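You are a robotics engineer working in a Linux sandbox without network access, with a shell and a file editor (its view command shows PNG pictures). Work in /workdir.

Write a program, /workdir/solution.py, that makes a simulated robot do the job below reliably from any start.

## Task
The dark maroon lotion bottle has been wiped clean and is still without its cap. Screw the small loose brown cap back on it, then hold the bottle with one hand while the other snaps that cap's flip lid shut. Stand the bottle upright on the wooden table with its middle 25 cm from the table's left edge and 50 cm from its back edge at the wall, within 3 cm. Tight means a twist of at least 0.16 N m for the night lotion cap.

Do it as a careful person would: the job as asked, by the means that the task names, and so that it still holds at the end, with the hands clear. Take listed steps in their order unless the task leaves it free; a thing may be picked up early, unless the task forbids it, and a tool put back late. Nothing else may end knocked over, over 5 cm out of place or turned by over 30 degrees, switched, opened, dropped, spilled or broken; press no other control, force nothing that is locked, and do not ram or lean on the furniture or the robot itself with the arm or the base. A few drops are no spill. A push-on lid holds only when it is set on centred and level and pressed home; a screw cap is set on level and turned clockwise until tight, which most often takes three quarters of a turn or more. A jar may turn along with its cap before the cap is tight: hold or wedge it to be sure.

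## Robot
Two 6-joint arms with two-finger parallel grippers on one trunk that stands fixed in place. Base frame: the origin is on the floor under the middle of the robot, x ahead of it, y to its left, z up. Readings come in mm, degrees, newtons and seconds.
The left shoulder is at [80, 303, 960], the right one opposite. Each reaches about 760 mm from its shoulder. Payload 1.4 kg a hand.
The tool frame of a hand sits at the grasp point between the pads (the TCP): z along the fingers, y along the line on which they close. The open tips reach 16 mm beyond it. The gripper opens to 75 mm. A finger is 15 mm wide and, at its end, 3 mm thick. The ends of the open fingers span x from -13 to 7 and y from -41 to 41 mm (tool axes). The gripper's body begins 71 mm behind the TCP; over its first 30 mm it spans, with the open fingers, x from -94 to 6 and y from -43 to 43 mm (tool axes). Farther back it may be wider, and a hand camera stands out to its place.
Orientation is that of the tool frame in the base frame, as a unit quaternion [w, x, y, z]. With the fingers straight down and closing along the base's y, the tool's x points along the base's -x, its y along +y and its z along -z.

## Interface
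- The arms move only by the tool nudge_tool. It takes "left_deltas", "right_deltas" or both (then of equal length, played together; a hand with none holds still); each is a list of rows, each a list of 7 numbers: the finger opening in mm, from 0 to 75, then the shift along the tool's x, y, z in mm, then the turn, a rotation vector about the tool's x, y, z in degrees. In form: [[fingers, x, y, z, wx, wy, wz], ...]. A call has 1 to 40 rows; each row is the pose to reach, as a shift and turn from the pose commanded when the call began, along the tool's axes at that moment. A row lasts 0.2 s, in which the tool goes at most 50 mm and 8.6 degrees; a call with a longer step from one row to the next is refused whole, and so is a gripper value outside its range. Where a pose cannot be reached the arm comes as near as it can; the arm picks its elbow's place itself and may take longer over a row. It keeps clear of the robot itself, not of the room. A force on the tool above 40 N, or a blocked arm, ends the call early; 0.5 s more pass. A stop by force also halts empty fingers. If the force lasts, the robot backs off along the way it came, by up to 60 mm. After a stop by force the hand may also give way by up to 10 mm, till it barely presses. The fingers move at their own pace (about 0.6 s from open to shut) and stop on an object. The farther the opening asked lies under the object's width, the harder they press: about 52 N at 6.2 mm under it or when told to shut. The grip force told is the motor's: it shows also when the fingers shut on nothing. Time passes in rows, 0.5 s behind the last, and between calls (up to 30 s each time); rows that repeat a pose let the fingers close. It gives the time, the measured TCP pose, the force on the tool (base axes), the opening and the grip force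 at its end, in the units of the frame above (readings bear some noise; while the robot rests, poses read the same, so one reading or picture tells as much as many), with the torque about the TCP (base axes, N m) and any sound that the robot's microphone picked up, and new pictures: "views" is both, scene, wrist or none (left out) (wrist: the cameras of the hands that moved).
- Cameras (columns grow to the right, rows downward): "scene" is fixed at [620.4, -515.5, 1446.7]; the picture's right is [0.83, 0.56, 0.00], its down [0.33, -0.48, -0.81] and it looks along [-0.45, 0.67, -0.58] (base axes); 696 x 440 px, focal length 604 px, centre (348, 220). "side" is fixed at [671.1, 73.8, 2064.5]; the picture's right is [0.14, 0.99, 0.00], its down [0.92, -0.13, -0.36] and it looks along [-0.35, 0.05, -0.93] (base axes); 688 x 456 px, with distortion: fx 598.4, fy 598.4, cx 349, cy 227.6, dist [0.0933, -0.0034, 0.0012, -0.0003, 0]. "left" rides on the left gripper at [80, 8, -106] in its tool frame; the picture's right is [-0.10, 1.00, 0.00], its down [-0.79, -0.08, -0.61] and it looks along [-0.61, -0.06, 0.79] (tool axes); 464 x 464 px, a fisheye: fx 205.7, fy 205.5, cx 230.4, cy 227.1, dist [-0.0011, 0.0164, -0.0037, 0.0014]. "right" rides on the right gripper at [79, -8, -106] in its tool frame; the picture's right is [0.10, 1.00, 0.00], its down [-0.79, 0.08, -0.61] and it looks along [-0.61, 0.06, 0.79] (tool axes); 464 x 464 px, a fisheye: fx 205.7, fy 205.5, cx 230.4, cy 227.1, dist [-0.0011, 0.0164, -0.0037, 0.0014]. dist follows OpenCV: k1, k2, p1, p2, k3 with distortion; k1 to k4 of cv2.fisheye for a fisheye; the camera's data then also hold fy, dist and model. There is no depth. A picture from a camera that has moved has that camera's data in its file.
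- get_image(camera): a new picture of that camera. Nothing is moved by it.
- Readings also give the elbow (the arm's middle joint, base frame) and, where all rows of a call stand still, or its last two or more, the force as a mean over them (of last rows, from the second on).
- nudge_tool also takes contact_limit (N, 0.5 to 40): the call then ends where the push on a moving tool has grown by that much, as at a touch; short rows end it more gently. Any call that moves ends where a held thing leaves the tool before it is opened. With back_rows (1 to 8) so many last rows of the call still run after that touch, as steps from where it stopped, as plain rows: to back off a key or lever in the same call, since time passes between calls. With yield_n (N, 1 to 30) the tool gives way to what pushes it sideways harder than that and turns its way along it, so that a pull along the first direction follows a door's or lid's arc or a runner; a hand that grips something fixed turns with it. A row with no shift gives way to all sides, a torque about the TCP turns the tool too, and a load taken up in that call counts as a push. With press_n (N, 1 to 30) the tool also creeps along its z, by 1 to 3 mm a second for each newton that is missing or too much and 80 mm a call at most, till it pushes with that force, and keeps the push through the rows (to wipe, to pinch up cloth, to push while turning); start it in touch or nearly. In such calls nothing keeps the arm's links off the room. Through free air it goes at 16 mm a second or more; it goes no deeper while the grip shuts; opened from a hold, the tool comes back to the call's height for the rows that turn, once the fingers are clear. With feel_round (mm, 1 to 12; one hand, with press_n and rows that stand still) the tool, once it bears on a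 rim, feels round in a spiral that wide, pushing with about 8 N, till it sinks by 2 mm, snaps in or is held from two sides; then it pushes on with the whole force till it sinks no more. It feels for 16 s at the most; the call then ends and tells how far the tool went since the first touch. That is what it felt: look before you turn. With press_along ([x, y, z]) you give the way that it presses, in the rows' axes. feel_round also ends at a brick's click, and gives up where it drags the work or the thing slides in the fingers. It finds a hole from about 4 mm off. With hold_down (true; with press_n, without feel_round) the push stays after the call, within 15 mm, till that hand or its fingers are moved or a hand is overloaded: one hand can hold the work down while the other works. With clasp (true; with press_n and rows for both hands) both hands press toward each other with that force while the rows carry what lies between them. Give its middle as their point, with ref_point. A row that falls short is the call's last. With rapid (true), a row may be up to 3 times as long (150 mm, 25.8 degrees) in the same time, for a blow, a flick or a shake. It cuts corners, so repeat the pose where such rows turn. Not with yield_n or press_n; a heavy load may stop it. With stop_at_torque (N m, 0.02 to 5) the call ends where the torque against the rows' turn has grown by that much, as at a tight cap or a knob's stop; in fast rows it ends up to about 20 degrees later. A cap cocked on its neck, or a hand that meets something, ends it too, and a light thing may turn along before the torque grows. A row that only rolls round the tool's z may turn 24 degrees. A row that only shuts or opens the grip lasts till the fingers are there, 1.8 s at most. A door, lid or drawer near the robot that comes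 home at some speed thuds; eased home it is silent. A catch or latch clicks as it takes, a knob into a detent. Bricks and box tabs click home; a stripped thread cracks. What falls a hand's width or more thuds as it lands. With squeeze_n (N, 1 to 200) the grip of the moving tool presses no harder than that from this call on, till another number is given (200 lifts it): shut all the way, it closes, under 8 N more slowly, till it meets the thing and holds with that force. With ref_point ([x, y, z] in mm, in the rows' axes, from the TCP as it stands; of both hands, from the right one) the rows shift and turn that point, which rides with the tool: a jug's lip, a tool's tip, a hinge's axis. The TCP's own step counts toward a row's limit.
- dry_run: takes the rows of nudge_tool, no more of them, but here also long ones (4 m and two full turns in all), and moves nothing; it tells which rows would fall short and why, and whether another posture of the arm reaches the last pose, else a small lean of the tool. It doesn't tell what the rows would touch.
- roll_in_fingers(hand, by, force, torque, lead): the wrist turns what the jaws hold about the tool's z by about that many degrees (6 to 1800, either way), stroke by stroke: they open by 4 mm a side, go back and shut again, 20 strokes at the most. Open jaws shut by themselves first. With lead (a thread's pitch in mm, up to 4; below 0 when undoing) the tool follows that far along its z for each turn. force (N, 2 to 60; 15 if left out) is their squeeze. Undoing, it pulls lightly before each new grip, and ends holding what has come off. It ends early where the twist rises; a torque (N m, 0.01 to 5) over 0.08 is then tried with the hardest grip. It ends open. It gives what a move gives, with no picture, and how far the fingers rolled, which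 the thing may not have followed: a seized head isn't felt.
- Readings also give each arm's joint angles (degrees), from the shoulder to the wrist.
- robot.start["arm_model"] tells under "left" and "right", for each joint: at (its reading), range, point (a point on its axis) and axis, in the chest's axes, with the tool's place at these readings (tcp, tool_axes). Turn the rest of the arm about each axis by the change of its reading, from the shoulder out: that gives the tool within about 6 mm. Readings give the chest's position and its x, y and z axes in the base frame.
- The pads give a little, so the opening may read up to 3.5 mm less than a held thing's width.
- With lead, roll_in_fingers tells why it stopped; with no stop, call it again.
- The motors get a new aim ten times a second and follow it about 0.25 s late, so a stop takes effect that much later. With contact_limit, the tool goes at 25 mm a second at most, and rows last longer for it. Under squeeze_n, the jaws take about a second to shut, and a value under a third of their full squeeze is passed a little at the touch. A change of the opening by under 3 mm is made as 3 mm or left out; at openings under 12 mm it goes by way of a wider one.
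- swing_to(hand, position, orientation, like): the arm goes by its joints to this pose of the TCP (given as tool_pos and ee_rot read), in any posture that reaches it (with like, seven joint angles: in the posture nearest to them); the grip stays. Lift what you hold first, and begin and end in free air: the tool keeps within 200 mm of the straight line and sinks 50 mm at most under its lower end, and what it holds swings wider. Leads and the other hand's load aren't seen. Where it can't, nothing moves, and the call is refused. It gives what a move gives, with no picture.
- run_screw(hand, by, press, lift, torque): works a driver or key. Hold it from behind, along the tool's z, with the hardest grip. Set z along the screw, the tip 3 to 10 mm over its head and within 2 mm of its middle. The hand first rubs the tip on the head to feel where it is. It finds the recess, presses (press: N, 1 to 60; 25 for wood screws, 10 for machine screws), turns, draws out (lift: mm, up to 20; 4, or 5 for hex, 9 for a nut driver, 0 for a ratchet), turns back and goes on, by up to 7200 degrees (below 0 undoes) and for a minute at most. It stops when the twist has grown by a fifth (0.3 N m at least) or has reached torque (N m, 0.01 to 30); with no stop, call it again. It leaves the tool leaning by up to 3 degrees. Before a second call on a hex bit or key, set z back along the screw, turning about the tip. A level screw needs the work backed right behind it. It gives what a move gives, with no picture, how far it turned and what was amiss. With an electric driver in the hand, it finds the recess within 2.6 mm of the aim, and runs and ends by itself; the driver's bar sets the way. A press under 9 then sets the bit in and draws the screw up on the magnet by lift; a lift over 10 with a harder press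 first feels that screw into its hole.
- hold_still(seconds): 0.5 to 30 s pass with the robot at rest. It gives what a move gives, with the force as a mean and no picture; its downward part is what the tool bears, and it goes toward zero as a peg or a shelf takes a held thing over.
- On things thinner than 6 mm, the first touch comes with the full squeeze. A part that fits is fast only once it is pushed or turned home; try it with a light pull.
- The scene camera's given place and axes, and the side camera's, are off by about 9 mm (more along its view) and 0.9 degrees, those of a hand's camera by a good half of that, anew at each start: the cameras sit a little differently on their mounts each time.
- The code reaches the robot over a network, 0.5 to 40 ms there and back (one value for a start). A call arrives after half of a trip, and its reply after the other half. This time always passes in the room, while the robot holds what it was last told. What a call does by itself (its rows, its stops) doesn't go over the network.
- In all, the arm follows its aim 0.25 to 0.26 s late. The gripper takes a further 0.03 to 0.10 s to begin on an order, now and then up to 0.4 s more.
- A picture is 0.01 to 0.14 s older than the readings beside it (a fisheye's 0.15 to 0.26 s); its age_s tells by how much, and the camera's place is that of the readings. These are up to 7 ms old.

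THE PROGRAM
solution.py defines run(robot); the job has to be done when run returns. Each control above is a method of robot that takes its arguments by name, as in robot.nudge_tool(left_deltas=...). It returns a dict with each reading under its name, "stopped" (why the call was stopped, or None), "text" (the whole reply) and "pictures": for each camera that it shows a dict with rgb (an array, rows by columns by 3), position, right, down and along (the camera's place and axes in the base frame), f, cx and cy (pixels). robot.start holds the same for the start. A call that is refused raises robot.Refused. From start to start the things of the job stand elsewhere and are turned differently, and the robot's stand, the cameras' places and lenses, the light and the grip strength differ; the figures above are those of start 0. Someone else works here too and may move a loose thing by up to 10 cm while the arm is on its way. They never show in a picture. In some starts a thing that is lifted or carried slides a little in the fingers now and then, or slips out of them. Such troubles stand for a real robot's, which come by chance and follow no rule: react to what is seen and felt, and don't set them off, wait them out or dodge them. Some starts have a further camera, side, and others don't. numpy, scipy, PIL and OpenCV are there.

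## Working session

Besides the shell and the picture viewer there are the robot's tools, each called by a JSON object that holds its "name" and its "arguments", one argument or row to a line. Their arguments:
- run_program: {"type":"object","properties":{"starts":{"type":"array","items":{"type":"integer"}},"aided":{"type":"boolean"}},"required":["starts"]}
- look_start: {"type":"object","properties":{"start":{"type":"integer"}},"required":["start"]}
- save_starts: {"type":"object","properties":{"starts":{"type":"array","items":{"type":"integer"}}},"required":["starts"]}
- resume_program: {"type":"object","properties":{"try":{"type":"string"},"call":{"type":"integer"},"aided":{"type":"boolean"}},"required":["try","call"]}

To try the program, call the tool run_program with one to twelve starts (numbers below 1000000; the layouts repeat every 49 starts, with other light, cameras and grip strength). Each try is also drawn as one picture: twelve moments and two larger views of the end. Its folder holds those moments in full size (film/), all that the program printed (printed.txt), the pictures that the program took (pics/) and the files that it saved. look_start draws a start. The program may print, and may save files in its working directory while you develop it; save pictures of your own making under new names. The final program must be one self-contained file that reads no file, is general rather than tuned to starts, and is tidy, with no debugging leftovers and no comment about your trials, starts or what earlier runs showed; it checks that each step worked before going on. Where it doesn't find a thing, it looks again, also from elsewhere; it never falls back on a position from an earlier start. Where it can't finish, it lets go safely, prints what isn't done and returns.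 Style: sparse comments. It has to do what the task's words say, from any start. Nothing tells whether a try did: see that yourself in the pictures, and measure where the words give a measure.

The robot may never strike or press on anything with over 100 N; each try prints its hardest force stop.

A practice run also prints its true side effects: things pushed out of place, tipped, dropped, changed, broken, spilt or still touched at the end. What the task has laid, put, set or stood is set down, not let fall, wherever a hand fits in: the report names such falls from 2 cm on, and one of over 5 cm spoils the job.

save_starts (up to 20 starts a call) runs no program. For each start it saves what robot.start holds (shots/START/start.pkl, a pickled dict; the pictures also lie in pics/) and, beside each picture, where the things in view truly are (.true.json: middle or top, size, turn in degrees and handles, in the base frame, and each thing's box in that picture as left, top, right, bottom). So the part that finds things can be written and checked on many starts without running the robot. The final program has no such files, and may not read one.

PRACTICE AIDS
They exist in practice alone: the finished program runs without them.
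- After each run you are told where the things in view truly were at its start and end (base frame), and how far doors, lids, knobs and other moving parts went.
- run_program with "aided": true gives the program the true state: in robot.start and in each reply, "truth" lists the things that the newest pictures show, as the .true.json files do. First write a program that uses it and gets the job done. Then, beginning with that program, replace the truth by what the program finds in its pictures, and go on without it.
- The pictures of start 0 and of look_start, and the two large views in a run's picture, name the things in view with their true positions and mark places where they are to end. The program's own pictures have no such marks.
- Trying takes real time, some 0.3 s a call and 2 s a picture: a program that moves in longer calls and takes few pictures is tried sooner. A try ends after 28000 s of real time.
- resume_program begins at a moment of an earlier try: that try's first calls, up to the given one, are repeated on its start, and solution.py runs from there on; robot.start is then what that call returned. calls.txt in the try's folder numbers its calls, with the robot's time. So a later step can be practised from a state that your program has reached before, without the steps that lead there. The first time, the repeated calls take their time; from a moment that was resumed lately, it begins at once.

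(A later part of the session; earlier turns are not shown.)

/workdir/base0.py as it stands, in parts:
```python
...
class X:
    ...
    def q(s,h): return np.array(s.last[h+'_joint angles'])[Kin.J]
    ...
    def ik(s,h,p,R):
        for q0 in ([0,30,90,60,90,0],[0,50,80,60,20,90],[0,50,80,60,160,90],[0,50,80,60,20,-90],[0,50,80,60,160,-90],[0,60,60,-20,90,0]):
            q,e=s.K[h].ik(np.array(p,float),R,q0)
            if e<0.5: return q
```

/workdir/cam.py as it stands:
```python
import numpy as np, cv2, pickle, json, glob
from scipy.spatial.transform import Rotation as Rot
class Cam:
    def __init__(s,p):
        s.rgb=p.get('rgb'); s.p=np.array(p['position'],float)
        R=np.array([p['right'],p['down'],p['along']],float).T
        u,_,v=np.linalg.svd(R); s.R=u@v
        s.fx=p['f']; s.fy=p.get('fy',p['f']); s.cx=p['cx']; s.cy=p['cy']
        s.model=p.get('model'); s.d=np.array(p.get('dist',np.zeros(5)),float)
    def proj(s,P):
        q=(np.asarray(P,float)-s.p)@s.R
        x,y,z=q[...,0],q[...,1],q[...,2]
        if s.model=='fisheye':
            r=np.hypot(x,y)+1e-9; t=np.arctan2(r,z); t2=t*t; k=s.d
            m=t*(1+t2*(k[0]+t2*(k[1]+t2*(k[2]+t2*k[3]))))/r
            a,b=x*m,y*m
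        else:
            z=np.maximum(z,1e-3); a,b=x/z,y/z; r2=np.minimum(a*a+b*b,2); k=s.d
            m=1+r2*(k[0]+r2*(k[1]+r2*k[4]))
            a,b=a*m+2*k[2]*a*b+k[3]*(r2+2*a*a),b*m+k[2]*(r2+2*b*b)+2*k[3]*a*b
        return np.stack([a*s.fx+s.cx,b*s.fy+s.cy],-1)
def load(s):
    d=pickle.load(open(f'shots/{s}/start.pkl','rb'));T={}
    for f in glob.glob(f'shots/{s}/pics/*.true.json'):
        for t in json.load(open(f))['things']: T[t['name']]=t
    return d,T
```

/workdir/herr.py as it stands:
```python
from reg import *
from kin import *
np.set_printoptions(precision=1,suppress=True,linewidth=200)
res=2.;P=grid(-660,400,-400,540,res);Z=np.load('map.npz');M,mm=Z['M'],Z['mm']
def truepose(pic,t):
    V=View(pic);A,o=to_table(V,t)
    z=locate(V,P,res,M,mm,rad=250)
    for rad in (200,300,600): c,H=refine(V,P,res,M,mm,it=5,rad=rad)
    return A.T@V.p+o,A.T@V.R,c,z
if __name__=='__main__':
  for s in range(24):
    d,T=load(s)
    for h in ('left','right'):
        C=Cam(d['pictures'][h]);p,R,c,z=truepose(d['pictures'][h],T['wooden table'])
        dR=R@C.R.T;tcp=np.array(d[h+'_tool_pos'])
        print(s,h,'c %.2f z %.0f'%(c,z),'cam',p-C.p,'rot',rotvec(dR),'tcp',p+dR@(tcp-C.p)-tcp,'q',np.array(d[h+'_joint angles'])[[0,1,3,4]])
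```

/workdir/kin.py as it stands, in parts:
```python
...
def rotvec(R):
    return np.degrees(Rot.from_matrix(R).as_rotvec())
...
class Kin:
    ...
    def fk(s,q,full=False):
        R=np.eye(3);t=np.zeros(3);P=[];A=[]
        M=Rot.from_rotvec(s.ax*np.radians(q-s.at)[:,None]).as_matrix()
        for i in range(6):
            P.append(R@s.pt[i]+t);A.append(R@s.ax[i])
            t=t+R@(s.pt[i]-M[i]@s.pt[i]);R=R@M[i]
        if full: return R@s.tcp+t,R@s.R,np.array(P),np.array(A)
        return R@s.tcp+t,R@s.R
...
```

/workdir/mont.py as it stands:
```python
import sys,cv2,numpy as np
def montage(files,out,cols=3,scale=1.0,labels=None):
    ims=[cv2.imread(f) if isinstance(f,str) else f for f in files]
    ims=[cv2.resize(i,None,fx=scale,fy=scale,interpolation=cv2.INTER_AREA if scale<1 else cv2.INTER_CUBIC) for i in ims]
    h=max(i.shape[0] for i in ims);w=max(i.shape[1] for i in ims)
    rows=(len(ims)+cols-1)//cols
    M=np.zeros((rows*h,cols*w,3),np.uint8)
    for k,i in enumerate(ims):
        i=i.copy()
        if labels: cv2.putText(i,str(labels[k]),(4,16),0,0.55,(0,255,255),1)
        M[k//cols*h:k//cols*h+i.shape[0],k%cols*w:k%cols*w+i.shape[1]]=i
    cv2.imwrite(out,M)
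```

{"name": "run_program", "arguments": {
  "starts": [44,93,7,56],
  "aided": true
}}

```text
start 44: the program ran to its end; ended at 46 s after 34 calls; force stops 0; side effects: none; picture: runs/007_start44/film.png
truly, at the start (base frame, mm): night lotion bottle middle [740.0, -110.0, 815.0], turned 79.0 degrees; night lotion flip lid middle [553.0, 50.0, 783.0], turned to 100.0 degrees (shut 0.0, open 150.0); wooden table top [547.0, -230.0, 750.0], turned -90.0 degrees; night lotion cap middle [532.0, 50.0, 759.0], turned -90.0 degrees; crumpled wet wipe middle [594.0, -276.0, 762.0], its own corners [[528.0, -237.0, 778.0], [560.0, -313.0, 753.0], [630.0, -330.0, 770.0], [619.0, -233.0, 753.0]], 54% lying open
truly, at the end (base frame, mm): night lotion bottle middle [740.0, -110.0, 815.0], turned 79.0 degrees; night lotion flip lid middle [553.0, 50.0, 783.0], turned to 100.0 degrees (shut 0.0, open 150.0); wooden table top [547.0, -230.0, 750.0], turned -90.0 degrees; night lotion cap middle [532.0, 50.0, 759.0], turned -90.0 degrees; crumpled wet wipe middle [594.0, -276.0, 762.0], its own corners [[528.0, -237.0, 778.0], [560.0, -313.0, 753.0], [630.0, -330.0, 770.0], [619.0, -233.0, 753.0]], 54% lying open; folded wet wipe middle [708.0, -270.0, 755.0], its own corners [[675.0, -232.0, 753.0], [674.0, -232.0, 753.0], [675.0, -233.0, 754.0], [676.0, -233.0, 754.0]], 27% lying open
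truly, parts that move: night lotion flip lid turns from 0 (shut) to 150 (open) degrees: 100 at the start, 100 to 100 on the way, 100 at the end; hand lotion flip lid turns from 0 (shut) to 150 (open) degrees: -0 at the start, -0 to -0 on the way, -0 at the end; foot talc flip lid turns from 0 (shut) to 150 (open) degrees: -0 at the start, -0 to -0 on the way, -0 at the end
eft t 26.8 p [380.5 129.7 846.8] err [ 0.5 -0.3 -3.2] [ 0.3  0.3 -0.3] q [25.1 34.4 90.5 55.5 90.1 24.8] F [6.8, -3.4, -0.7] [0.0, 0.06, -0.08] g 75.0 
left t 28.2 p [383.3 127.5 803.5] err [ 3.3 -2.5  3.5] [-0.1 -0.5 -0.3] q [25.2 38.3 94.6 46.6 90.1 24.9] F [-0.4, 1.0, 1.5] [0.02, 0.03, -0.02] g 0.0 
left t 30.0 p [474.9 129.1 896.5] err [-5.1 -0.9 -3.5] [0.4 1.  0.4] q [22.7 24.5 95.8 30.8 91.6  2.7] F [2.0, -1.1, -2.2] [-0.01, 0.0, 0.07] g 75.0 
left t 31.3 p [579.3 177.8 888.9] err [-0.7 -2.2  8.9] [-0.1 -0.3  0.5] q [ 13.   29.8 100.5  -0.6  88.8  -1. ] F [-0.6, -0.5, 1.4] [0.03, 0.13, 0.02] g 75.0 
left t 33.6 p [331.4 327.9 946.2] err [ 1.4 -2.1 -3.8] [-0.3  0.7  0.1] q [ -5.3  10.8 100.5  69.4  89.6  -5.2] F [3.0, 1.2, -1.6] [-0.13, -0.06, 0.0] g 75.0 
right t 35.9 p [ 400.7 -122.4  933. ] err [ 0.7 -2.4  3. ] [ 0.3 -0.2  0. ] q [26.7 35.8 68.1 75.8 89.8  6.7] F [-8.9, -5.3, -2.6] [0.0, -0.03, 0.09] g 75.0 
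right t 37.5 p [499.1 -98.4 894.8] err [-0.9  1.6 -5.2] [0.1 1.  0.2] q [25.1 28.  92.9 25.  92.5  4.3] F [5.3, 4.0, -0.3] [0.06, 0.11, 0.0] g 75.0 
right t 38.6 p [576.5 -81.9 900.5] err [-3.5 -1.9  0.5] [ 0.1  0.2 -0.1] q [23.5 34.5 89.8  6.  92.6  2.5] F [-9.1, -2.9, 1.0] [0.0, 0.11, -0.04] g 75.0 
right t 40.8 p [ 352.3 -103.   946.8] err [ 2.3 -3.  -3.2] [-0.5  0.4  0. ] q [32.6 28.3 76.7 75.5 90.3 12.6] F [-2.1, -2.3, -0.9] [-0.03, -0.06, 0.03] g 75.0 
right t 42.1 p [378.4  30.6 924.1] err [-1.6  0.6  4.1] [ 0.9  0.2 -0.3] q [ 67.8  53.8  74.1  67.1 158.7 -73.2] F [0.4, -9.7, 1.6] [0.07, 0.07, -0.03] g 75.0 
right t 42.8 p [378.3  30.6 923.8] err [-1.7  0.6  3.8] [ 0.9  0.2 -0.3] q [ 67.8  53.8  74.1  67.1 158.7 -73.2] F [-1.5, -5.2, 1.1] [0.02, 0.01, 0.01] g 75.0 
right t 43.9 p [348.3  48.3 864.2] err [ 8.3 -1.7 14.2] [ 0.3 -0.4  0.2] q [ 72.3  65.8  66.9  72.9 158.  -62.1] F [1.0, -9.0, 2.5] [-0.02, -0.08, 0.05] g 75.0 
   | right hand out of reach, approached as far as the arm can: row 3 (row 3: the arm would meet the robot's body; short by 11.0 mm and 0.0 degrees)
right t 44.8 p [383.5  26.5 837.1] err [ 3.5 -3.5  2.1] [-0.1  0.7 -0. ] q [ 67.1  63.9  76.4  53.5 158.9 -75.7] F [0.1, 7.7, -3.6] [0.05, 0.05, -0.06] g 75.0 
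right t 45.6 p [382.9  26.7 841. ] err [ 2.9 -3.3  6. ] [-0.5  0.9  0.1] q [ 67.1  64.   75.2  54.6 158.9 -71.3] F [0.3, -4.2, 0.2] [0.0, 0.02, 0.02] g 75.0 
right t 46.5 p [383.7  25.9 838.4] err [ 3.7 -4.1  3.4] [-0.3  0.4 -0.3] q [ 67.   63.1  77.8  53.3 159.  -80.2] F [-0.6, 7.6, -3.7] [0.02, 0.02, 0.0] g 35.1

start 93: the program ran to its end; ended at 46 s after 34 calls; force stops 0; side effects: none; picture: runs/007_start93/film.png
truly, at the start (base frame, mm): night lotion bottle middle [740.0, -110.0, 815.0], turned 79.0 degrees; night lotion flip lid middle [553.0, 50.0, 783.0], turned to 100.0 degrees (shut 0.0, open 150.0); wooden table top [547.0, -230.0, 750.0], turned -90.0 degrees; night lotion cap middle [532.0, 50.0, 759.0], turned -90.0 degrees; dish cloth middle [543.0, -692.0, 751.0], its own corners [[448.0, -593.0, 751.0], [443.0, -781.0, 751.0], [631.0, -788.0, 751.0], [637.0, -600.0, 751.0]], 100% lying open; crumpled wet wipe middle [594.0, -276.0, 762.0], its own corners [[528.0, -237.0, 778.0], [560.0, -313.0, 753.0], [630.0, -330.0, 770.0], [619.0, -233.0, 753.0]], 54% lying open; fresh wet wipe middle [639.0, -391.0, 760.0], its own corners [[564.0, -373.0, 760.0], [564.0, -410.0, 760.0], [714.0, -410.0, 760.0], [714.0, -372.0, 760.0]], 65% lying open; pack of wet wipes middle [640.0, -392.0, 759.0]
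truly, at the end (base frame, mm): night lotion bottle middle [740.0, -110.0, 815.0], turned 79.0 degrees; night lotion flip lid middle [553.0, 50.0, 783.0], turned to 100.0 degrees (shut 0.0, open 150.0); wooden table top [547.0, -230.0, 750.0], turned -90.0 degrees; night lotion cap middle [532.0, 50.0, 759.0], turned -90.0 degrees; crumpled wet wipe middle [594.0, -276.0, 762.0], its own corners [[528.0, -237.0, 778.0], [560.0, -313.0, 753.0], [630.0, -330.0, 770.0], [619.0, -233.0, 753.0]], 54% lying open; folded wet wipe middle [708.0, -270.0, 755.0], its own corners [[675.0, -232.0, 753.0], [674.0, -232.0, 753.0], [675.0, -233.0, 754.0], [676.0, -233.0, 754.0]], 27% lying open
truly, parts that move: night lotion flip lid turns from 0 (shut) to 150 (open) degrees: 100 at the start, 100 to 100 on the way, 100 at the end; elbow rub flip lid turns from 0 (shut) to 150 (open) degrees: -0 at the start, -0 to -0 on the way, -0 at the end; hand lotion flip lid turns from 0 (shut) to 150 (open) degrees: -0 at the start, -0 to -0 on the way, -0 at the end; foot talc flip lid turns from 0 (shut) to 150 (open) degrees: -0 at the start, -0 to -0 on the way, -0 at the end
 p [379.5 129.8 847.1] err [-0.5 -0.2 -2.9] [ 0.5  0.7 -0.5] q [25.2 34.5 90.4 55.9 90.1 24.7] F [2.6, 0.1, -0.9] [-0.01, -0.02, -0.07] g 74.5 
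left t 28.0 p [382.  128.4 804.2] err [ 2.  -1.6  4.2] [-0.1 -0.5 -0.3] q [25.2 38.  95.1 46.5 90.1 24.9] F [-2.5, 1.6, 2.3] [0.04, 0.05, -0.08] g 0.0 
left t 29.7 p [477.  129.9 894.2] err [-3.  -0.1 -5.8] [0.4 1.  0.4] q [22.5 25.  95.7 30.4 91.4  2.4] F [4.8, -3.7, -1.2] [0.05, 0.0, 0.13] g 75.0 
left t 31.1 p [579.2 178.9 884.6] err [-0.8 -1.1  4.6] [-0.  -0.2  0.3] q [ 12.8  30.2 101.   -1.3  88.6  -1.3] F [-1.0, -0.3, 3.5] [0.0, 0.07, 0.0] g 75.0 
left t 33.4 p [330.  327.8 946.9] err [ 0.  -2.2 -3.1] [-0.3  0.2  0.1] q [ -5.3  10.  101.3  68.9  89.7  -5.1] F [5.4, -0.6, 0.1] [-0.04, -0.03, 0.07] g 75.0 
right t 35.5 p [ 399.1 -121.   932.4] err [-0.9 -1.   2.4] [ 0.4 -0.3  0. ] q [26.9 35.4 68.8 75.4 89.7  6.9] F [-6.8, -3.2, -2.2] [0.01, -0.03, 0.06] g 75.0 
right t 37.1 p [497.9 -96.5 893.5] err [-2.1  3.5 -6.5] [-0.   1.1  0.2] q [25.4 28.1 93.  24.9 92.7  4.5] F [-0.2, 0.0, -0.5] [0.01, 0.03, -0.02] g 75.0 
right t 38.4 p [577.2 -79.  901.3] err [-2.8  1.   1.3] [0.  0.3 0.3] q [23.7 34.8 88.9  6.6 92.6  2.4] F [-8.5, -3.9, -0.5] [0.0, -0.01, -0.03] g 75.0 
right t 40.6 p [ 350.8 -102.9  945.1] err [ 0.8 -2.9 -4.9] [-0.7  0.7  0. ] q [32.6 28.4 77.1 75.5 90.2 12.7] F [-1.1, -1.2, -2.7] [-0.06, -0.09, 0.01] g 75.0 
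right t 41.9 p [378.1  29.8 924.6] err [-1.9 -0.2  4.6] [ 0.8 -0.  -0.2] q [ 67.8  53.8  74.3  67.3 158.9 -72.9] F [-1.2, -5.7, 1.9] [0.1, 0.08, -0.04] g 75.0 
right t 42.6 p [377.9  29.9 924.4] err [-2.1 -0.1  4.4] [ 0.8 -0.  -0.2] q [ 67.9  53.8  74.3  67.3 158.9 -72.9] F [-0.5, -5.8, 1.9] [0.05, 0.04, -0.03] g 75.0 
right t 43.7 p [346.9  46.9 865.7] err [ 6.9 -3.1 15.7] [ 0.3 -0.5  0. ] q [ 72.4  65.6  67.3  73.4 158.  -61.4] F [1.2, -7.6, 2.9] [0.0, -0.02, 0.04] g 75.0 
   | right hand out of reach, approached as far as the arm can: row 3 (row 3: the arm would meet the robot's body; short by 11.0 mm and 0.0 degrees)
right t 44.6 p [384.1  26.1 836.5] err [ 4.1 -3.9  1.5] [-0.4  0.7 -0.3] q [ 66.9  64.2  76.1  53.9 159.  -75.6] F [-0.8, 7.1, -4.5] [0.06, 0.09, -0.05] g 75.0 
right t 45.4 p [384.6  25.8 837.6] err [ 4.6 -4.2  2.6] [-0.8  0.8  0.4] q [ 66.8  64.2  75.7  53.2 159.1 -72.2] F [0.3, 3.7, -2.5] [-0.05, 0.05, 0.01] g 75.0 
right t 46.3 p [384.7  25.1 836.8] err [ 4.7 -4.9  1.8] [-0.3  0.4 -0.4] q [ 66.9  63.4  77.7  53.1 159.2 -80.3] F [0.3, -0.4, -1.0] [0.04, 0.02, -0.03] g 35.0

start 7: the program ran to its end; ended at 47 s after 34 calls; force stops 0; side effects: none; picture: runs/007_start7/film.png
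truly, at the start (base frame, mm): night lotion bottle middle [670.0, -96.0, 815.0], turned 73.0 degrees; night lotion flip lid middle [489.0, 0.0, 783.0], turned to 100.0 degrees (shut 0.0, open 150.0); wooden table top [547.0, -280.0, 750.0], turned -90.0 degrees; night lotion cap middle [468.0, 0.0, 759.0], turned -90.0 degrees; crumpled wet wipe middle [594.0, -326.0, 762.0], its own corners [[528.0, -287.0, 778.0], [560.0, -363.0, 753.0], [630.0, -380.0, 770.0], [619.0, -283.0, 753.0]], 54% lying open
truly, at the end (base frame, mm): night lotion bottle middle [670.0, -96.0, 815.0], turned 73.0 degrees; night lotion flip lid middle [489.0, 0.0, 783.0], turned to 100.0 degrees (shut 0.0, open 150.0); wooden table top [547.0, -280.0, 750.0], turned -90.0 degrees; night lotion cap middle [468.0, 0.0, 759.0], turned -90.0 degrees; crumpled wet wipe middle [594.0, -326.0, 762.0], its own corners [[528.0, -287.0, 778.0], [560.0, -363.0, 753.0], [630.0, -380.0, 770.0], [619.0, -283.0, 753.0]], 54% lying open
truly, parts that move: night lotion flip lid turns from 0 (shut) to 150 (open) degrees: 100 at the start, 100 to 100 on the way, 100 at the end; elbow rub flip lid turns from 0 (shut) to 150 (open) degrees: -0 at the start, -0 to -0 on the way, -0 at the end; hand lotion flip lid turns from 0 (shut) to 150 (open) degrees: -0 at the start, -0 to -0 on the way, -0 at the end; foot talc flip lid turns from 0 (shut) to 150 (open) degrees: -0 at the start, -0 to -0 on the way, -0 at the end
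p [379.8 129.5 846.4] err [-0.2 -0.5 -3.6] [ 0.5  0.3 -0.6] q [25.3 34.4 90.6 55.5 90.2 24.6] F [5.3, -2.8, -0.7] [0.09, 0.01, -0.07] g 74.8 
left t 28.7 p [382.4 127.9 803.8] err [ 2.4 -2.1  3.8] [-0.3 -0.9 -0.5] q [25.3 37.7 95.5 45.8 90.2 24.9] F [-0.1, 0.0, 1.7] [-0.01, 0.01, -0.06] g 0.0 
left t 30.5 p [477.9 131.  893.7] err [-2.1  1.  -6.3] [ 0.6  1.2 -0.1] q [22.3 25.3 95.4 30.7 91.2  1.9] F [5.3, -4.2, -1.3] [0.05, 0.08, 0.07] g 75.1 
left t 31.9 p [580.7 178.5 887.4] err [ 0.7 -1.5  7.4] [-0.  -0.6 -0.1] q [ 12.8  30.1 100.7  -1.3  88.3  -1.6] F [2.7, -2.2, 1.9] [0.06, 0.1, 0.03] g 75.1 
left t 34.3 p [329.1 327.2 946.6] err [-0.9 -2.8 -3.4] [-0.2  0.7 -0.2] q [ -5.   10.3 101.   69.4  89.9  -5.2] F [3.7, -1.4, -0.2] [-0.08, 0.03, 0.06] g 75.1 
right t 36.5 p [ 397.7 -121.7  932.9] err [-2.3 -1.7  2.9] [ 0.1 -0.1  0.1] q [27.  35.3 68.9 75.6 89.9  6.8] F [2.9, 1.1, 1.1] [-0.05, 0.08, 0.08] g 75.1 
right t 38.1 p [498.3 -97.7 896.2] err [-1.7  2.3 -3.8] [-0.1  0.7  0.1] q [25.4 27.8 93.1 24.9 92.9  4.5] F [8.5, 3.9, 0.3] [-0.04, 0.04, 0.03] g 75.1 
right t 39.2 p [575.3 -79.  900.9] err [-4.7  1.   0.9] [-0.   0.4  0.1] q [23.8 34.6 89.4  6.5 92.8  2.5] F [-7.7, -2.9, -0.8] [0.03, 0.03, -0.01] g 75.1 
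right t 41.4 p [ 350.2 -102.6  945.2] err [ 0.2 -2.6 -4.8] [-0.8  0.4 -0.1] q [32.8 28.3 77.2 75.4 90.5 13. ] F [3.4, 1.2, -0.1] [-0.02, 0.01, 0.02] g 75.1 
right t 42.7 p [379.8  32.6 922.5] err [-0.2  2.6  2.5] [ 1.2 -0.1  0.1] q [ 67.8  53.9  74.2  65.7 158.8 -74.1] F [-0.1, -8.0, 1.1] [0.06, 0.11, -0.03] g 75.1 
right t 43.4 p [378.9  31.2 922.9] err [-1.1  1.2  2.9] [ 0.8  0.1 -0.1] q [ 67.8  53.9  74.2  66.6 158.8 -73.6] F [-0.1, -5.1, 1.2] [0.02, 0.03, -0.02] g 75.1 
right t 44.5 p [347.6  47.1 865.3] err [ 7.6 -2.9 15.3] [ 0.5 -0.5 -0.1] q [ 72.3  65.8  66.9  73.6 157.9 -61.3] F [-0.1, -6.4, 1.2] [-0.01, 0.01, 0.04] g 75.1 
   | right hand out of reach, approached as far as the arm can: row 3 (row 3: the arm would meet the robot's body; short by 13.0 mm and 0.0 degrees)
right t 45.5 p [384.4  25.8 838.1] err [ 4.4 -4.2  3.1] [-0.5  0.9 -0.3] q [ 66.9  64.   76.   54.3 158.9 -75.6] F [0.6, 5.2, -3.0] [0.04, 0.11, -0.05] g 75.1 
right t 46.2 p [385.   23.8 839.1] err [ 5.  -6.2  4.1] [-0.9  0.8  0. ] q [ 66.7  64.   75.8  53.8 159.2 -71.7] F [0.2, 2.2, -3.1] [-0.02, 0.05, 0.01] g 75.1 
right t 47.2 p [386.4  25.8 839.1] err [ 6.4 -4.2  4.1] [-0.4  0.5 -0.2] q [ 66.7  63.1  77.7  52.9 159.2 -80.9] F [-0.3, 6.8, -4.0] [0.02, 0.07, -0.05] g 35.0

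start 56: the program ran to its end; ended at 46 s after 34 calls; force stops 0; side effects: none; picture: runs/007_start56/film.png
truly, at the start (base frame, mm): night lotion bottle middle [670.0, -96.0, 815.0], turned 73.0 degrees; night lotion flip lid middle [489.0, 0.0, 783.0], turned to 100.0 degrees (shut 0.0, open 150.0); wooden table top [547.0, -280.0, 750.0], turned -90.0 degrees; night lotion cap middle [468.0, 0.0, 759.0], turned -90.0 degrees
truly, at the end (base frame, mm): night lotion bottle middle [670.0, -96.0, 815.0], turned 73.0 degrees; night lotion flip lid middle [489.0, 0.0, 783.0], turned to 100.0 degrees (shut 0.0, open 150.0); wooden table top [547.0, -280.0, 750.0], turned -90.0 degrees; night lotion cap middle [468.0, 0.0, 759.0], turned -90.0 degrees; crumpled wet wipe middle [594.0, -326.0, 762.0], its own corners [[528.0, -287.0, 778.0], [560.0, -363.0, 753.0], [630.0, -380.0, 770.0], [619.0, -283.0, 753.0]], 54% lying open
truly, parts that move: night lotion flip lid turns from 0 (shut) to 150 (open) degrees: 100 at the start, 100 to 100 on the way, 100 at the end; elbow rub flip lid turns from 0 (shut) to 150 (open) degrees: -0 at the start, -0 to -0 on the way, -0 at the end; hand lotion flip lid turns from 0 (shut) to 150 (open) degrees: -0 at the start, -0 to -0 on the way, -0 at the end; foot talc flip lid turns from 0 (shut) to 150 (open) degrees: -0 at the start, -0 to -0 on the way, -0 at the end
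eft t 26.5 p [379.  129.4 847.1] err [-1.  -0.6 -2.9] [ 0.3  0.5 -0.5] q [25.2 34.2 90.8 55.6 90.1 24.7] F [7.5, -4.3, -1.3] [0.0, 0.06, -0.08] g 74.6 
left t 27.5 p [381.9 127.6 804.6] err [ 1.9 -2.4  4.6] [-0.2 -0.6 -0.3] q [25.3 37.8 95.3 46.3 90.1 25. ] F [-0.6, -0.5, 2.4] [0.04, 0.03, 0.0] g 0.0 
left t 29.2 p [478.9 128.4 895.5] err [-1.1 -1.6 -4.5] [0.5 0.4 0.3] q [22.6 24.9 95.7 29.9 91.6  2.5] F [7.0, -4.4, 0.9] [0.07, 0.08, 0.06] g 75.0 
left t 30.5 p [581.2 178.3 887. ] err [ 1.2 -1.7  7. ] [-0.  -0.6  0.2] q [ 12.8  30.2 100.6  -1.4  88.7  -1.4] F [3.3, -0.1, 1.7] [0.01, 0.15, 0.04] g 75.0 
left t 32.8 p [329.  326.9 947.6] err [-1.  -3.1 -2.4] [-0.5  0.6 -0.1] q [ -5.1  10.2 101.   69.5  89.7  -5.2] F [2.9, 0.9, -0.1] [-0.1, -0.02, 0.01] g 75.0 
right t 35.1 p [ 399.3 -121.5  932. ] err [-0.7 -1.5  2. ] [ 0.2 -0.2  0.1] q [26.9 35.7 68.6 75.6 89.9  6.9] F [-8.8, -5.4, -3.5] [0.03, -0.02, 0.02] g 75.0 
right t 36.7 p [499.1 -98.4 894.8] err [-0.9  1.6 -5.2] [-0.2  0.7  0.1] q [25.3 27.9 93.3 24.6 92.8  4.2] F [4.0, 2.3, 1.3] [0.01, 0.11, -0.05] g 75.0 
right t 37.8 p [574.6 -79.6 900.7] err [-5.4  0.4  0.7] [-0.   0.8 -0.1] q [23.8 34.5 89.3  6.8 92.8  2.7] F [-7.2, -2.5, 0.4] [0.03, 0.08, -0.02] g 75.0 
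right t 40.0 p [ 350.6 -102.4  944.9] err [ 0.6 -2.4 -5.1] [-0.6  0.4 -0.3] q [32.8 28.3 77.2 75.2 90.4 13.1] F [3.8, 4.2, 0.6] [-0.04, -0.04, -0.03] g 75.0 
right t 41.3 p [379.1  32.1 922.7] err [-0.9  2.1  2.7] [1.4 0.  0.2] q [ 67.8  53.5  74.8  65.  158.6 -74.3] F [-1.0, -6.9, 1.4] [0.1, 0.17, -0.02] g 75.0 
right t 42.0 p [378.7  31.2 922.2] err [-1.3  1.2  2.2] [0.5 0.2 0.3] q [ 67.9  53.7  74.9  65.7 158.9 -74.4] F [-0.6, -3.8, 0.4] [0.04, 0.05, -0.01] g 75.0 
right t 43.1 p [347.1  47.9 866. ] err [ 7.1 -2.1 16. ] [ 0.2 -0.5  0.3] q [ 72.4  65.6  67.1  73.4 158.1 -61.7] F [0.4, -6.0, 1.5] [-0.02, -0.06, 0.06] g 75.0 
   | right hand out of reach, approached as far as the arm can: row 3 (row 3: the arm would meet the robot's body; short by 13.0 mm and 0.0 degrees)
right t 44.0 p [385.   25.5 838.1] err [ 5.  -4.5  3.1] [-0.3  0.7 -0.2] q [ 66.8  63.7  76.5  53.3 158.9 -76.2] F [-0.9, 6.6, -2.5] [0.02, 0.06, -0.05] g 75.0 
right t 44.7 p [384.7  24.1 839.5] err [ 4.7 -5.9  4.5] [-1.   0.9  0.1] q [ 66.7  63.8  76.   53.5 159.  -72.1] F [0.7, -1.7, -0.7] [0.02, 0.07, -0.02] g 75.0 
right t 45.6 p [384.9  24.7 838.2] err [ 4.9 -5.3  3.2] [-0.3  0.5 -0.3] q [ 66.8  62.9  78.3  52.6 159.1 -80.8] F [0.3, 1.7, -1.7] [0.06, 0.0, -0.04] g 35.0
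```

```bash
cd /workdir && ls runs/007_start44 && cat > an2.py <<'E'
from herr import *
import sys
from scipy.optimize import least_squares
d0,_=load(0);K={h:Kin(d0['arm_model'][h],np.array(d0['chest position'])) for h in('left','right')}
def quat_R(q): return Rot.from_quat([q[1],q[2],q[3],q[0]]).as_matrix()
out={}
for s in (44,93,7,56):
    log,tr=pickle.load(open(f'runs/007_start{s}/log.pkl','rb'))
    tr=tr['things'] if isinstance(tr,dict) else tr
    t=[x for x in tr if x['name']=='wooden table'][0]
    for L in log:
        h=L['h'];C=Cam(L['pic']);p,R,c,z=truepose(L['pic'],t)
        L['true']=(p,R,c,z);L['pic']={k:v for k,v in L['pic'].items() if k!='rgb'}
    out[s]=log
pickle.dump(out,open('an2.pkl','wb'))
for L in out[44]:
    h=L['h'];C=Cam(L['pic']);p,R,c,z=L['true'];dR=R@C.R.T;tcp=np.array(L['r'][h+'_tool_pos']);q=np.array(L['r'][h+'_joint angles'])[Kin.J]
    qc,_=K[h].ik(*L['cmd'],q)
    print(h[0],'c %.2f z %3.0f'%(c,z),'rot',rotvec(dR),'tcp',p+dR@(tcp-C.p)-tcp,'q',q.round(),'lag',np.round(q-qc,1))
E
python3 an2.py
```

```text
calls.txt
film
film.png
log.pkl
pics
printed.txt
solution.py
r c 0.84 z 133 rot [1.  0.6 1.3] tcp [-4.8 -2.9  2.3] q [-10.   4. 107.  69.  90. -10.] lag [ 0.   0.4 -0.2 -0.   0.3  0.2]
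l c 0.69 z 125 rot [ 0.6 -0.4 -1.4] tcp [ 5.5 -3.4 -1.4] q [18. 12. 97. 70. 90. 18.] lag [ 0.2 -0.4 -0.4  0.3 -0.1  0.3]
l c 0.83 z 139 rot [ 0.5 -0.8 -0.6] tcp [ 4.9 -5.9 -2.9] q [40. 46. 51. 82. 90.  0.] lag [-0.1 -0.9  0.8 -0.5 -0.3  0.1]
l c 0.60 z 110 rot [ 1.  -0.5 -2.2] tcp [ 5.3 -2.9 -3.8] q [36. 44. 66. 71. 90. 41.] lag [ 0.2  1.1 -0.4  0.2 -0.1 -0.4]
l c 0.60 z  92 rot [ 1.3 -1.1 -1.8] tcp [ 4.8  2.9 -4.7] q [34. 37. 78. 67. 90. 84.] lag [ 0.2  1.2 -0.8  0.6  0.  -0.5]
l c 0.59 z  99 rot [ 0.8 -1.  -1. ] tcp [ 7.7 -1.  -3.6] q [36. 42. 66. 71. 90. 41.] lag [-0.2 -0.5  0.2  0.1  0.   0.2]
l c 0.67 z 118 rot [ 0.9 -0.4 -0.8] tcp [ 3.9 -5.1 -3.2] q [40. 46. 61. 74. 90.  0.] lag [-0.1 -0.7  0.5 -0.  -0.1  0.3]
l c 0.70 z 104 rot [ 1.2 -0.  -1. ] tcp [-0.6 -5.6 -3.9] q [ 44.  44.  65.  71.  90. -40.] lag [ 0.   1.1 -0.6  0.3 -0.   0.6]
l c 0.68 z 107 rot [ 1.8  0.1 -0.4] tcp [-4.2 -2.3 -4.6] q [ 46.  36.  78.  66.  90. -84.] lag [-0.2  1.  -0.6  0.4 -0.   0.2]
l c 0.70 z 120 rot [ 1.1 -0.  -1.8] tcp [-1.2 -7.7 -2.9] q [ 44.  42.  66.  71.  90. -41.] lag [ 0.2 -0.6  0.5 -0.2 -0.  -0.4]
l c 0.67 z 123 rot [ 0.9 -0.4 -2. ] tcp [ 2.8 -6.7 -3.2] q [40. 46. 60. 73. 90. -0.] lag [ 0.3 -0.5  0.3 -0.1 -0.1 -0.4]
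l c 0.66 z 118 rot [ 0.8 -0.5 -1.4] tcp [ 3.  -6.7 -3. ] q [40. 47. 58. 74. 90. -0.] lag [ 0.2 -0.8  0.7 -0.5  0.  -0. ]
l c 0.66 z 104 rot [ 0.8 -0.4 -1.2] tcp [ 4.4 -5.1 -3.7] q [40. 46. 62. 73. 90. -0.] lag [-0.4  1.1 -0.3  0.2  0.  -0.7]
l c 0.65 z  99 rot [ 0.9 -0.2 -1.5] tcp [ 2.4 -6.7 -4.7] q [40. 46. 62. 72. 90. -0.] lag [ 0.3  0.6  0.2 -0.2 -0.  -0. ]
l c 0.67 z 109 rot [ 0.9 -0.3 -1.2] tcp [ 3.7 -4.2 -3.7] q [40. 47. 58. 74. 90.  0.] lag [-0.4 -0.7 -0.1 -0.  -0.  -0.3]
l c 0.66 z 119 rot [ 0.5 -0.7 -1.3] tcp [ 4.8 -7.5 -2.1] q [40. 47. 58. 75. 90.  0.] lag [ 0.1  0.6 -0.4 -0.1 -0.   0.3]
l c 0.65 z 111 rot [ 0.8 -0.3 -1.4] tcp [ 2.8 -5.9 -3. ] q [40. 47. 61. 73. 90.  0.] lag [-0.   0.4 -0.5  0.4 -0.   0.3]
l c 0.60 z  87 rot [ 0.9 -0.3 -2.3] tcp [ 5.6 -4.6 -2.6] q [25. 34. 90. 56. 90. 25.] lag [ 0.1  0.8 -0.4  0.   0.1 -0.2]
l c 0.82 z 116 rot [ 0.6 -0.6 -1.4] tcp [ 5.8 -2.1 -2.4] q [25. 38. 95. 47. 90. 25.] lag [ 0.2 -0.  -0.9  0.5  0.1 -0.1]
l c 0.72 z 105 rot [ 1.2 -0.2 -1.1] tcp [ 2.3 -6.  -0.2] q [23. 24. 96. 31. 92.  3.] lag [0.5 0.1 0.3 0.7 0.5 0.8]
l c 0.84 z  87 rot [ 1.5  0.2 -1. ] tcp [ 1.  -6.2  1.2] q [ 13.  30. 100.  -1.  89.  -1.] lag [ 0.5 -1.1 -0.4  1.1  0.7  0.6]
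l c 0.80 z 109 rot [-0.  -0.6 -1.4] tcp [ 6.7 -4.5 -1.9] q [ -5.  11. 100.  69.  90.  -5.] lag [ 0.2  0.9 -0.2 -0.1 -0.4  0.3]
r c 0.72 z 139 rot [-0.1  0.8  1. ] tcp [-3.7 -9.2  0.6] q [27. 36. 68. 76. 90.  7.] lag [-0.4 -0.5  0.1  0.1 -0.2 -0.4]
r c 0.83 z  85 rot [-1.   2.1  1.8] tcp [-8.7 -7.9 -7.4] q [25. 28. 93. 25. 92.  4.] lag [ 0.   0.8 -0.4  0.4 -0.4  0.1]
r c 0.84 z  75 rot [-1.3  1.4  1.9] tcp [ -8.2  -7.7 -11.4] q [24. 34. 90.  6. 93.  2.] lag [-0.1 -0.8  1.1 -0.1 -0.1  0.2]
r c 0.68 z 142 rot [-0.4  0.8  1.2] tcp [-3.3 -9.1  0.5] q [33. 28. 77. 76. 90. 13.] lag [-0.4  0.5  0.  -0.   0.3 -0.4]
r c 0.86 z  86 rot [-2.2  1.4  0.2] tcp [ 7.1 -4.3  1.5] q [ 68.  54.  74.  67. 159. -73.] lag [ 0.2 -0.6 -0.3  0.8 -0.6  0.7]
r c 0.84 z  79 rot [-2.4  1.2 -0.2] tcp [10.3 -6.9  1.1] q [ 72.  66.  67.  73. 158. -62.] lag [-1.  -2.8  1.8 -1.8  0.9 -2.4]
r c 0.83 z  71 rot [-3.   1.8  0.1] tcp [ 3.2 -5.7 -2.7] q [ 67.  64.  76.  54. 159. -76.] lag [-0.5 -1.2  1.6 -1.6 -0.4 -1.7]
r c 0.85 z  79 rot [-2.8  1.9  0.4] tcp [ 8.7 -6.1  0.8] q [ 67.  64.  75.  55. 159. -71.] lag [-0.5 -1.8  2.  -1.2 -0.4 -2.2]
r c 0.83 z  95 rot [-1.5  1.1 -0.3] tcp [ 8.5 -5.  -0.1] q [ 67.  63.  78.  53. 159. -80.] lag [-0.7 -1.3  1.4 -1.1 -0.2 -1.3]
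```

```bash
cd /workdir && cat > an3.py <<'E'
from cam import *
from kin import *
from scipy.optimize import least_squares
np.set_printoptions(precision=1,suppress=True,linewidth=200)
d0,_=load(0);K={h:Kin(d0['arm_model'][h],np.array(d0['chest position'])) for h in('left','right')}
def quat_R(q): return Rot.from_quat([q[1],q[2],q[3],q[0]]).as_matrix()
out=pickle.load(open('an2.pkl','rb'))
def grav(k,q):
    c,C,P,A=k.fk(q,True); ms=[(1,(P[1]+P[2])/2,1.3),(2,(P[2]+P[3])/2,1.0),(3,P[4],.45),(4,P[5],.4),(5,c+C@[-44,0,-95],.6)]
    return np.array([sum(np.cross(p-P[j],[0,0,-9.8e-3*m])@A[j] for i,p,m in ms if i>=j) for j in range(6)])
for s,log in out.items():
  for h in ('left','right'):
    k=K[h];D=[]
    for L in log:
        if L['h']!=h: continue
        C=Cam(L['pic']);p,R,c,z=L['true'];tcp=np.array(L['r'][h+'_tool_pos']);q=np.array(L['r'][h+'_joint angles'])[Kin.J]
        T=quat_R(L['r'][h+'_ee_rot']);dR=R@C.R.T
        c_,C_,P,A=k.fk(q,True);J=np.vstack([np.cross(A,tcp-P).T*np.pi/180,A.T]);qc,_=k.ik(*L['cmd'],q)
        Mn=np.zeros((6,6));Mn[:3,:3]=T;Mn[3:,3:]=T;Mn[:3,3:]=np.cross(T.T,tcp-C.p).T*np.pi/180
        G=np.zeros((6,6));G[:3,:3]=np.eye(3);G[3:,3:]=np.eye(3);G[:3,3:]=np.cross(np.eye(3),tcp-[60,300 if h=='left' else -300,920]).T*np.pi/180
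        D.append((np.r_[p+dR@(tcp-C.p)-tcp,rotvec(dR)],J,Mn,G,grav(k,q),np.clip((q-qc)/.25,-1,1)))
    W=np.array([1,1,1,4,4,4.])
    for name in ('off','off+grav','off+grav+bl'):
        A=[];
        for e,J,Mn,G,g,b in D:
            A.append(np.hstack([J*2,Mn*[3,3,3,.35,.35,.35],G*[1.5,1.5,1,.1,.1,.1]]+([J*g*.3] if 'grav' in name else [])+([J*b*.5] if 'bl' in name else [])))
        A=np.array(A);E=np.array([d[0] for d in D]);a=(A*W[:,None]).reshape(-1,A.shape[-1]);x=np.linalg.solve(a.T@a+np.eye(a.shape[1]),a.T@(E*W).ravel())
        r=E-A@x
        print(s,h[0],name.ljust(12),'raw',np.sqrt((E**2).mean(0)),'rms',np.sqrt((r**2).mean(0)),*(['off',x[:6]*2,'mnt',x[6:9]*3,'g',np.round(x[18:24]*.3,2),'bl',x[24:]*.5] if 'bl' in name else []))
E
python3 an3.py
```

```text
44 l off          raw [4.4 5.2 3.2 1.  0.5 1.4] rms [0.8 1.  0.8 0.2 0.2 0.5]
44 l off+grav     raw [4.4 5.2 3.2 1.  0.5 1.4] rms [0.8 1.  0.8 0.2 0.2 0.5]
44 l off+grav+bl  raw [4.4 5.2 3.2 1.  0.5 1.4] rms [0.6 0.7 0.8 0.2 0.2 0.3] off [ 0.4 -0.4  0.1 -0.2  1.2 -0.9] mnt [-5.5 -2.   0.7] g [ 0.   0.1  0.1  0.2 -0.   0. ] bl [0.3 0.1 0.1 0.1 0.1 0.2]
44 r off          raw [7.1 6.8 4.5 1.8 1.4 1.1] rms [2.5 0.9 1.3 0.4 0.6 0.3]
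44 r off+grav     raw [7.1 6.8 4.5 1.8 1.4 1.1] rms [2.2 0.9 1.2 0.4 0.4 0.3]
44 r off+grav+bl  raw [7.1 6.8 4.5 1.8 1.4 1.1] rms [2.  0.7 1.  0.4 0.4 0.3] off [-0.2 -1.9  0.3  0.5 -0.7 -1.7] mnt [ 4.1 -1.3 -0.1] g [ 0.   0.2  0.1  0.7 -0.3  0. ] bl [0.2 0.1 0.1 0.2 0.2 0.1]
93 l off          raw [ 9.5 11.8  8.3  1.3  1.3  2. ] rms [ 8.5 10.6  3.6  0.3  0.8  1.9]
93 l off+grav     raw [ 9.5 11.8  8.3  1.3  1.3  2. ] rms [6.4 9.5 5.5 0.4 0.5 1.9]
93 l off+grav+bl  raw [ 9.5 11.8  8.3  1.3  1.3  2. ] rms [6.3 9.1 5.5 0.4 0.6 1.9] off [ -0.   -1.7 -16.8   3.1   1.4  -0.3] mnt [ 0.7 -2.1  1.3] g [ 0.   0.1  2.9  0.1 -0.   0. ] bl [ 0.5  0.2  0.1 -0.4 -0.2  0.4]
93 r off          raw [5.7 8.3 7.9 1.3 1.1 0.5] rms [3.6 2.9 1.7 0.7 0.8 0.4]
93 r off+grav     raw [5.7 8.3 7.9 1.3 1.1 0.5] rms [3.4 2.9 1.6 0.6 0.7 0.4]
93 r off+grav+bl  raw [5.7 8.3 7.9 1.3 1.1 0.5] rms [3.  2.6 1.9 0.7 0.6 0.4] off [-0.2 -1.7  1.3 -0.1 -0.  -0.7] mnt [-4.7  1.2  2.7] g [ 0.   0.2 -0.1  0.9 -0.3  0. ] bl [ 0.3  0.  -0.2 -0.3  0.2 -0. ]
7 l off          raw [ 5.4 15.3  8.4  3.6  4.4  0.6] rms [1.5 1.7 1.2 0.2 0.3 0.4]
7 l off+grav     raw [ 5.4 15.3  8.4  3.6  4.4  0.6] rms [1.5 1.7 1.2 0.2 0.2 0.4]
7 l off+grav+bl  raw [ 5.4 15.3  8.4  3.6  4.4  0.6] rms [1.4 1.3 1.1 0.2 0.2 0.2] off [-0.5  1.  -1.4  4.5  0.1 -1. ] mnt [ -0.1   1.5 -11.3] g [ 0.   0.   0.2  0.3 -0.  -0. ] bl [ 0.3  0.1  0.   0.  -0.   0.2]
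7 r off          raw [13.4  3.3  9.1  2.7  2.1  0.8] rms [2.2 1.1 1.3 0.4 0.5 0.2]
7 r off+grav     raw [13.4  3.3  9.1  2.7  2.1  0.8] rms [1.9 1.1 1.1 0.4 0.3 0.2]
7 r off+grav+bl  raw [13.4  3.3  9.1  2.7  2.1  0.8] rms [1.8 1.1 0.8 0.4 0.3 0.2] off [ 0.1 -3.   3.1 -3.7 -0.3  1. ] mnt [ -4.9  -1.7 -10.1] g [ 0.   0.2 -0.1  0.5  0.2 -0. ] bl [0.1 0.1 0.1 0.3 0.2 0.1]
56 l off          raw [ 5.2 15.8  9.6  3.4  4.2  1. ] rms [1.6 1.8 1.6 0.2 0.3 0.7]
56 l off+grav     raw [ 5.2 15.8  9.6  3.4  4.2  1. ] rms [1.5 1.8 1.5 0.2 0.2 0.7]
56 l off+grav+bl  raw [ 5.2 15.8  9.6  3.4  4.2  1. ] rms [1.5 1.3 1.4 0.2 0.2 0.4] off [-0.6  1.3 -2.1  4.5  0.  -1.3] mnt [  0.1   0.  -12.1] g [ 0.   0.   0.3  0.5 -0.   0. ] bl [ 0.3  0.1  0.  -0.  -0.1  0.4]
56 r off          raw [8.3 6.3 7.  2.  1.9 1.4] rms [3.2 3.8 5.1 0.8 0.9 0.9]
56 r off+grav     raw [8.3 6.3 7.  2.  1.9 1.4] rms [3.2 3.8 5.  0.8 0.9 0.8]
56 r off+grav+bl  raw [8.3 6.3 7.  2.  1.9 1.4] rms [3.2 3.7 4.8 0.8 0.9 0.9] off [ 0.  -0.1  0.8 -2.4  0.8  0.9] mnt [-4.2  1.9  1.5] g [ 0.  -0.1  0.1  0.2  0.5  0. ] bl [-0.   0.2  0.3 -0.3  0.2  0. ]
```

```bash
cd /workdir && python3 -c "
from mont import *
ims=[]
for f in ['runs/007_start44/pics/004_left.png','shots/7/pics/000_left.png','shots/2/pics/000_right.png']:
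    i=cv2.imread(f)[170:330,130:350].astype(float); ims.append((255*(i/255)**.6).astype(np.uint8))
import glob
fs=sorted(glob.glob('runs/007_start44/pics/*_left.png'))
for f in [fs[5],fs[18]]:
    i=cv2.imread(f)[170:330,130:350].astype(float); ims.append((255*(i/255)**.6).astype(np.uint8))
i=cv2.imread('runs/006_start44/pics/016_left.png')[110:270,60:280].astype(float); ims.append((255*(i/255)**.6).astype(np.uint8))
montage(ims,'v/a.png',3,3)
"
```

```text
(no output)
```

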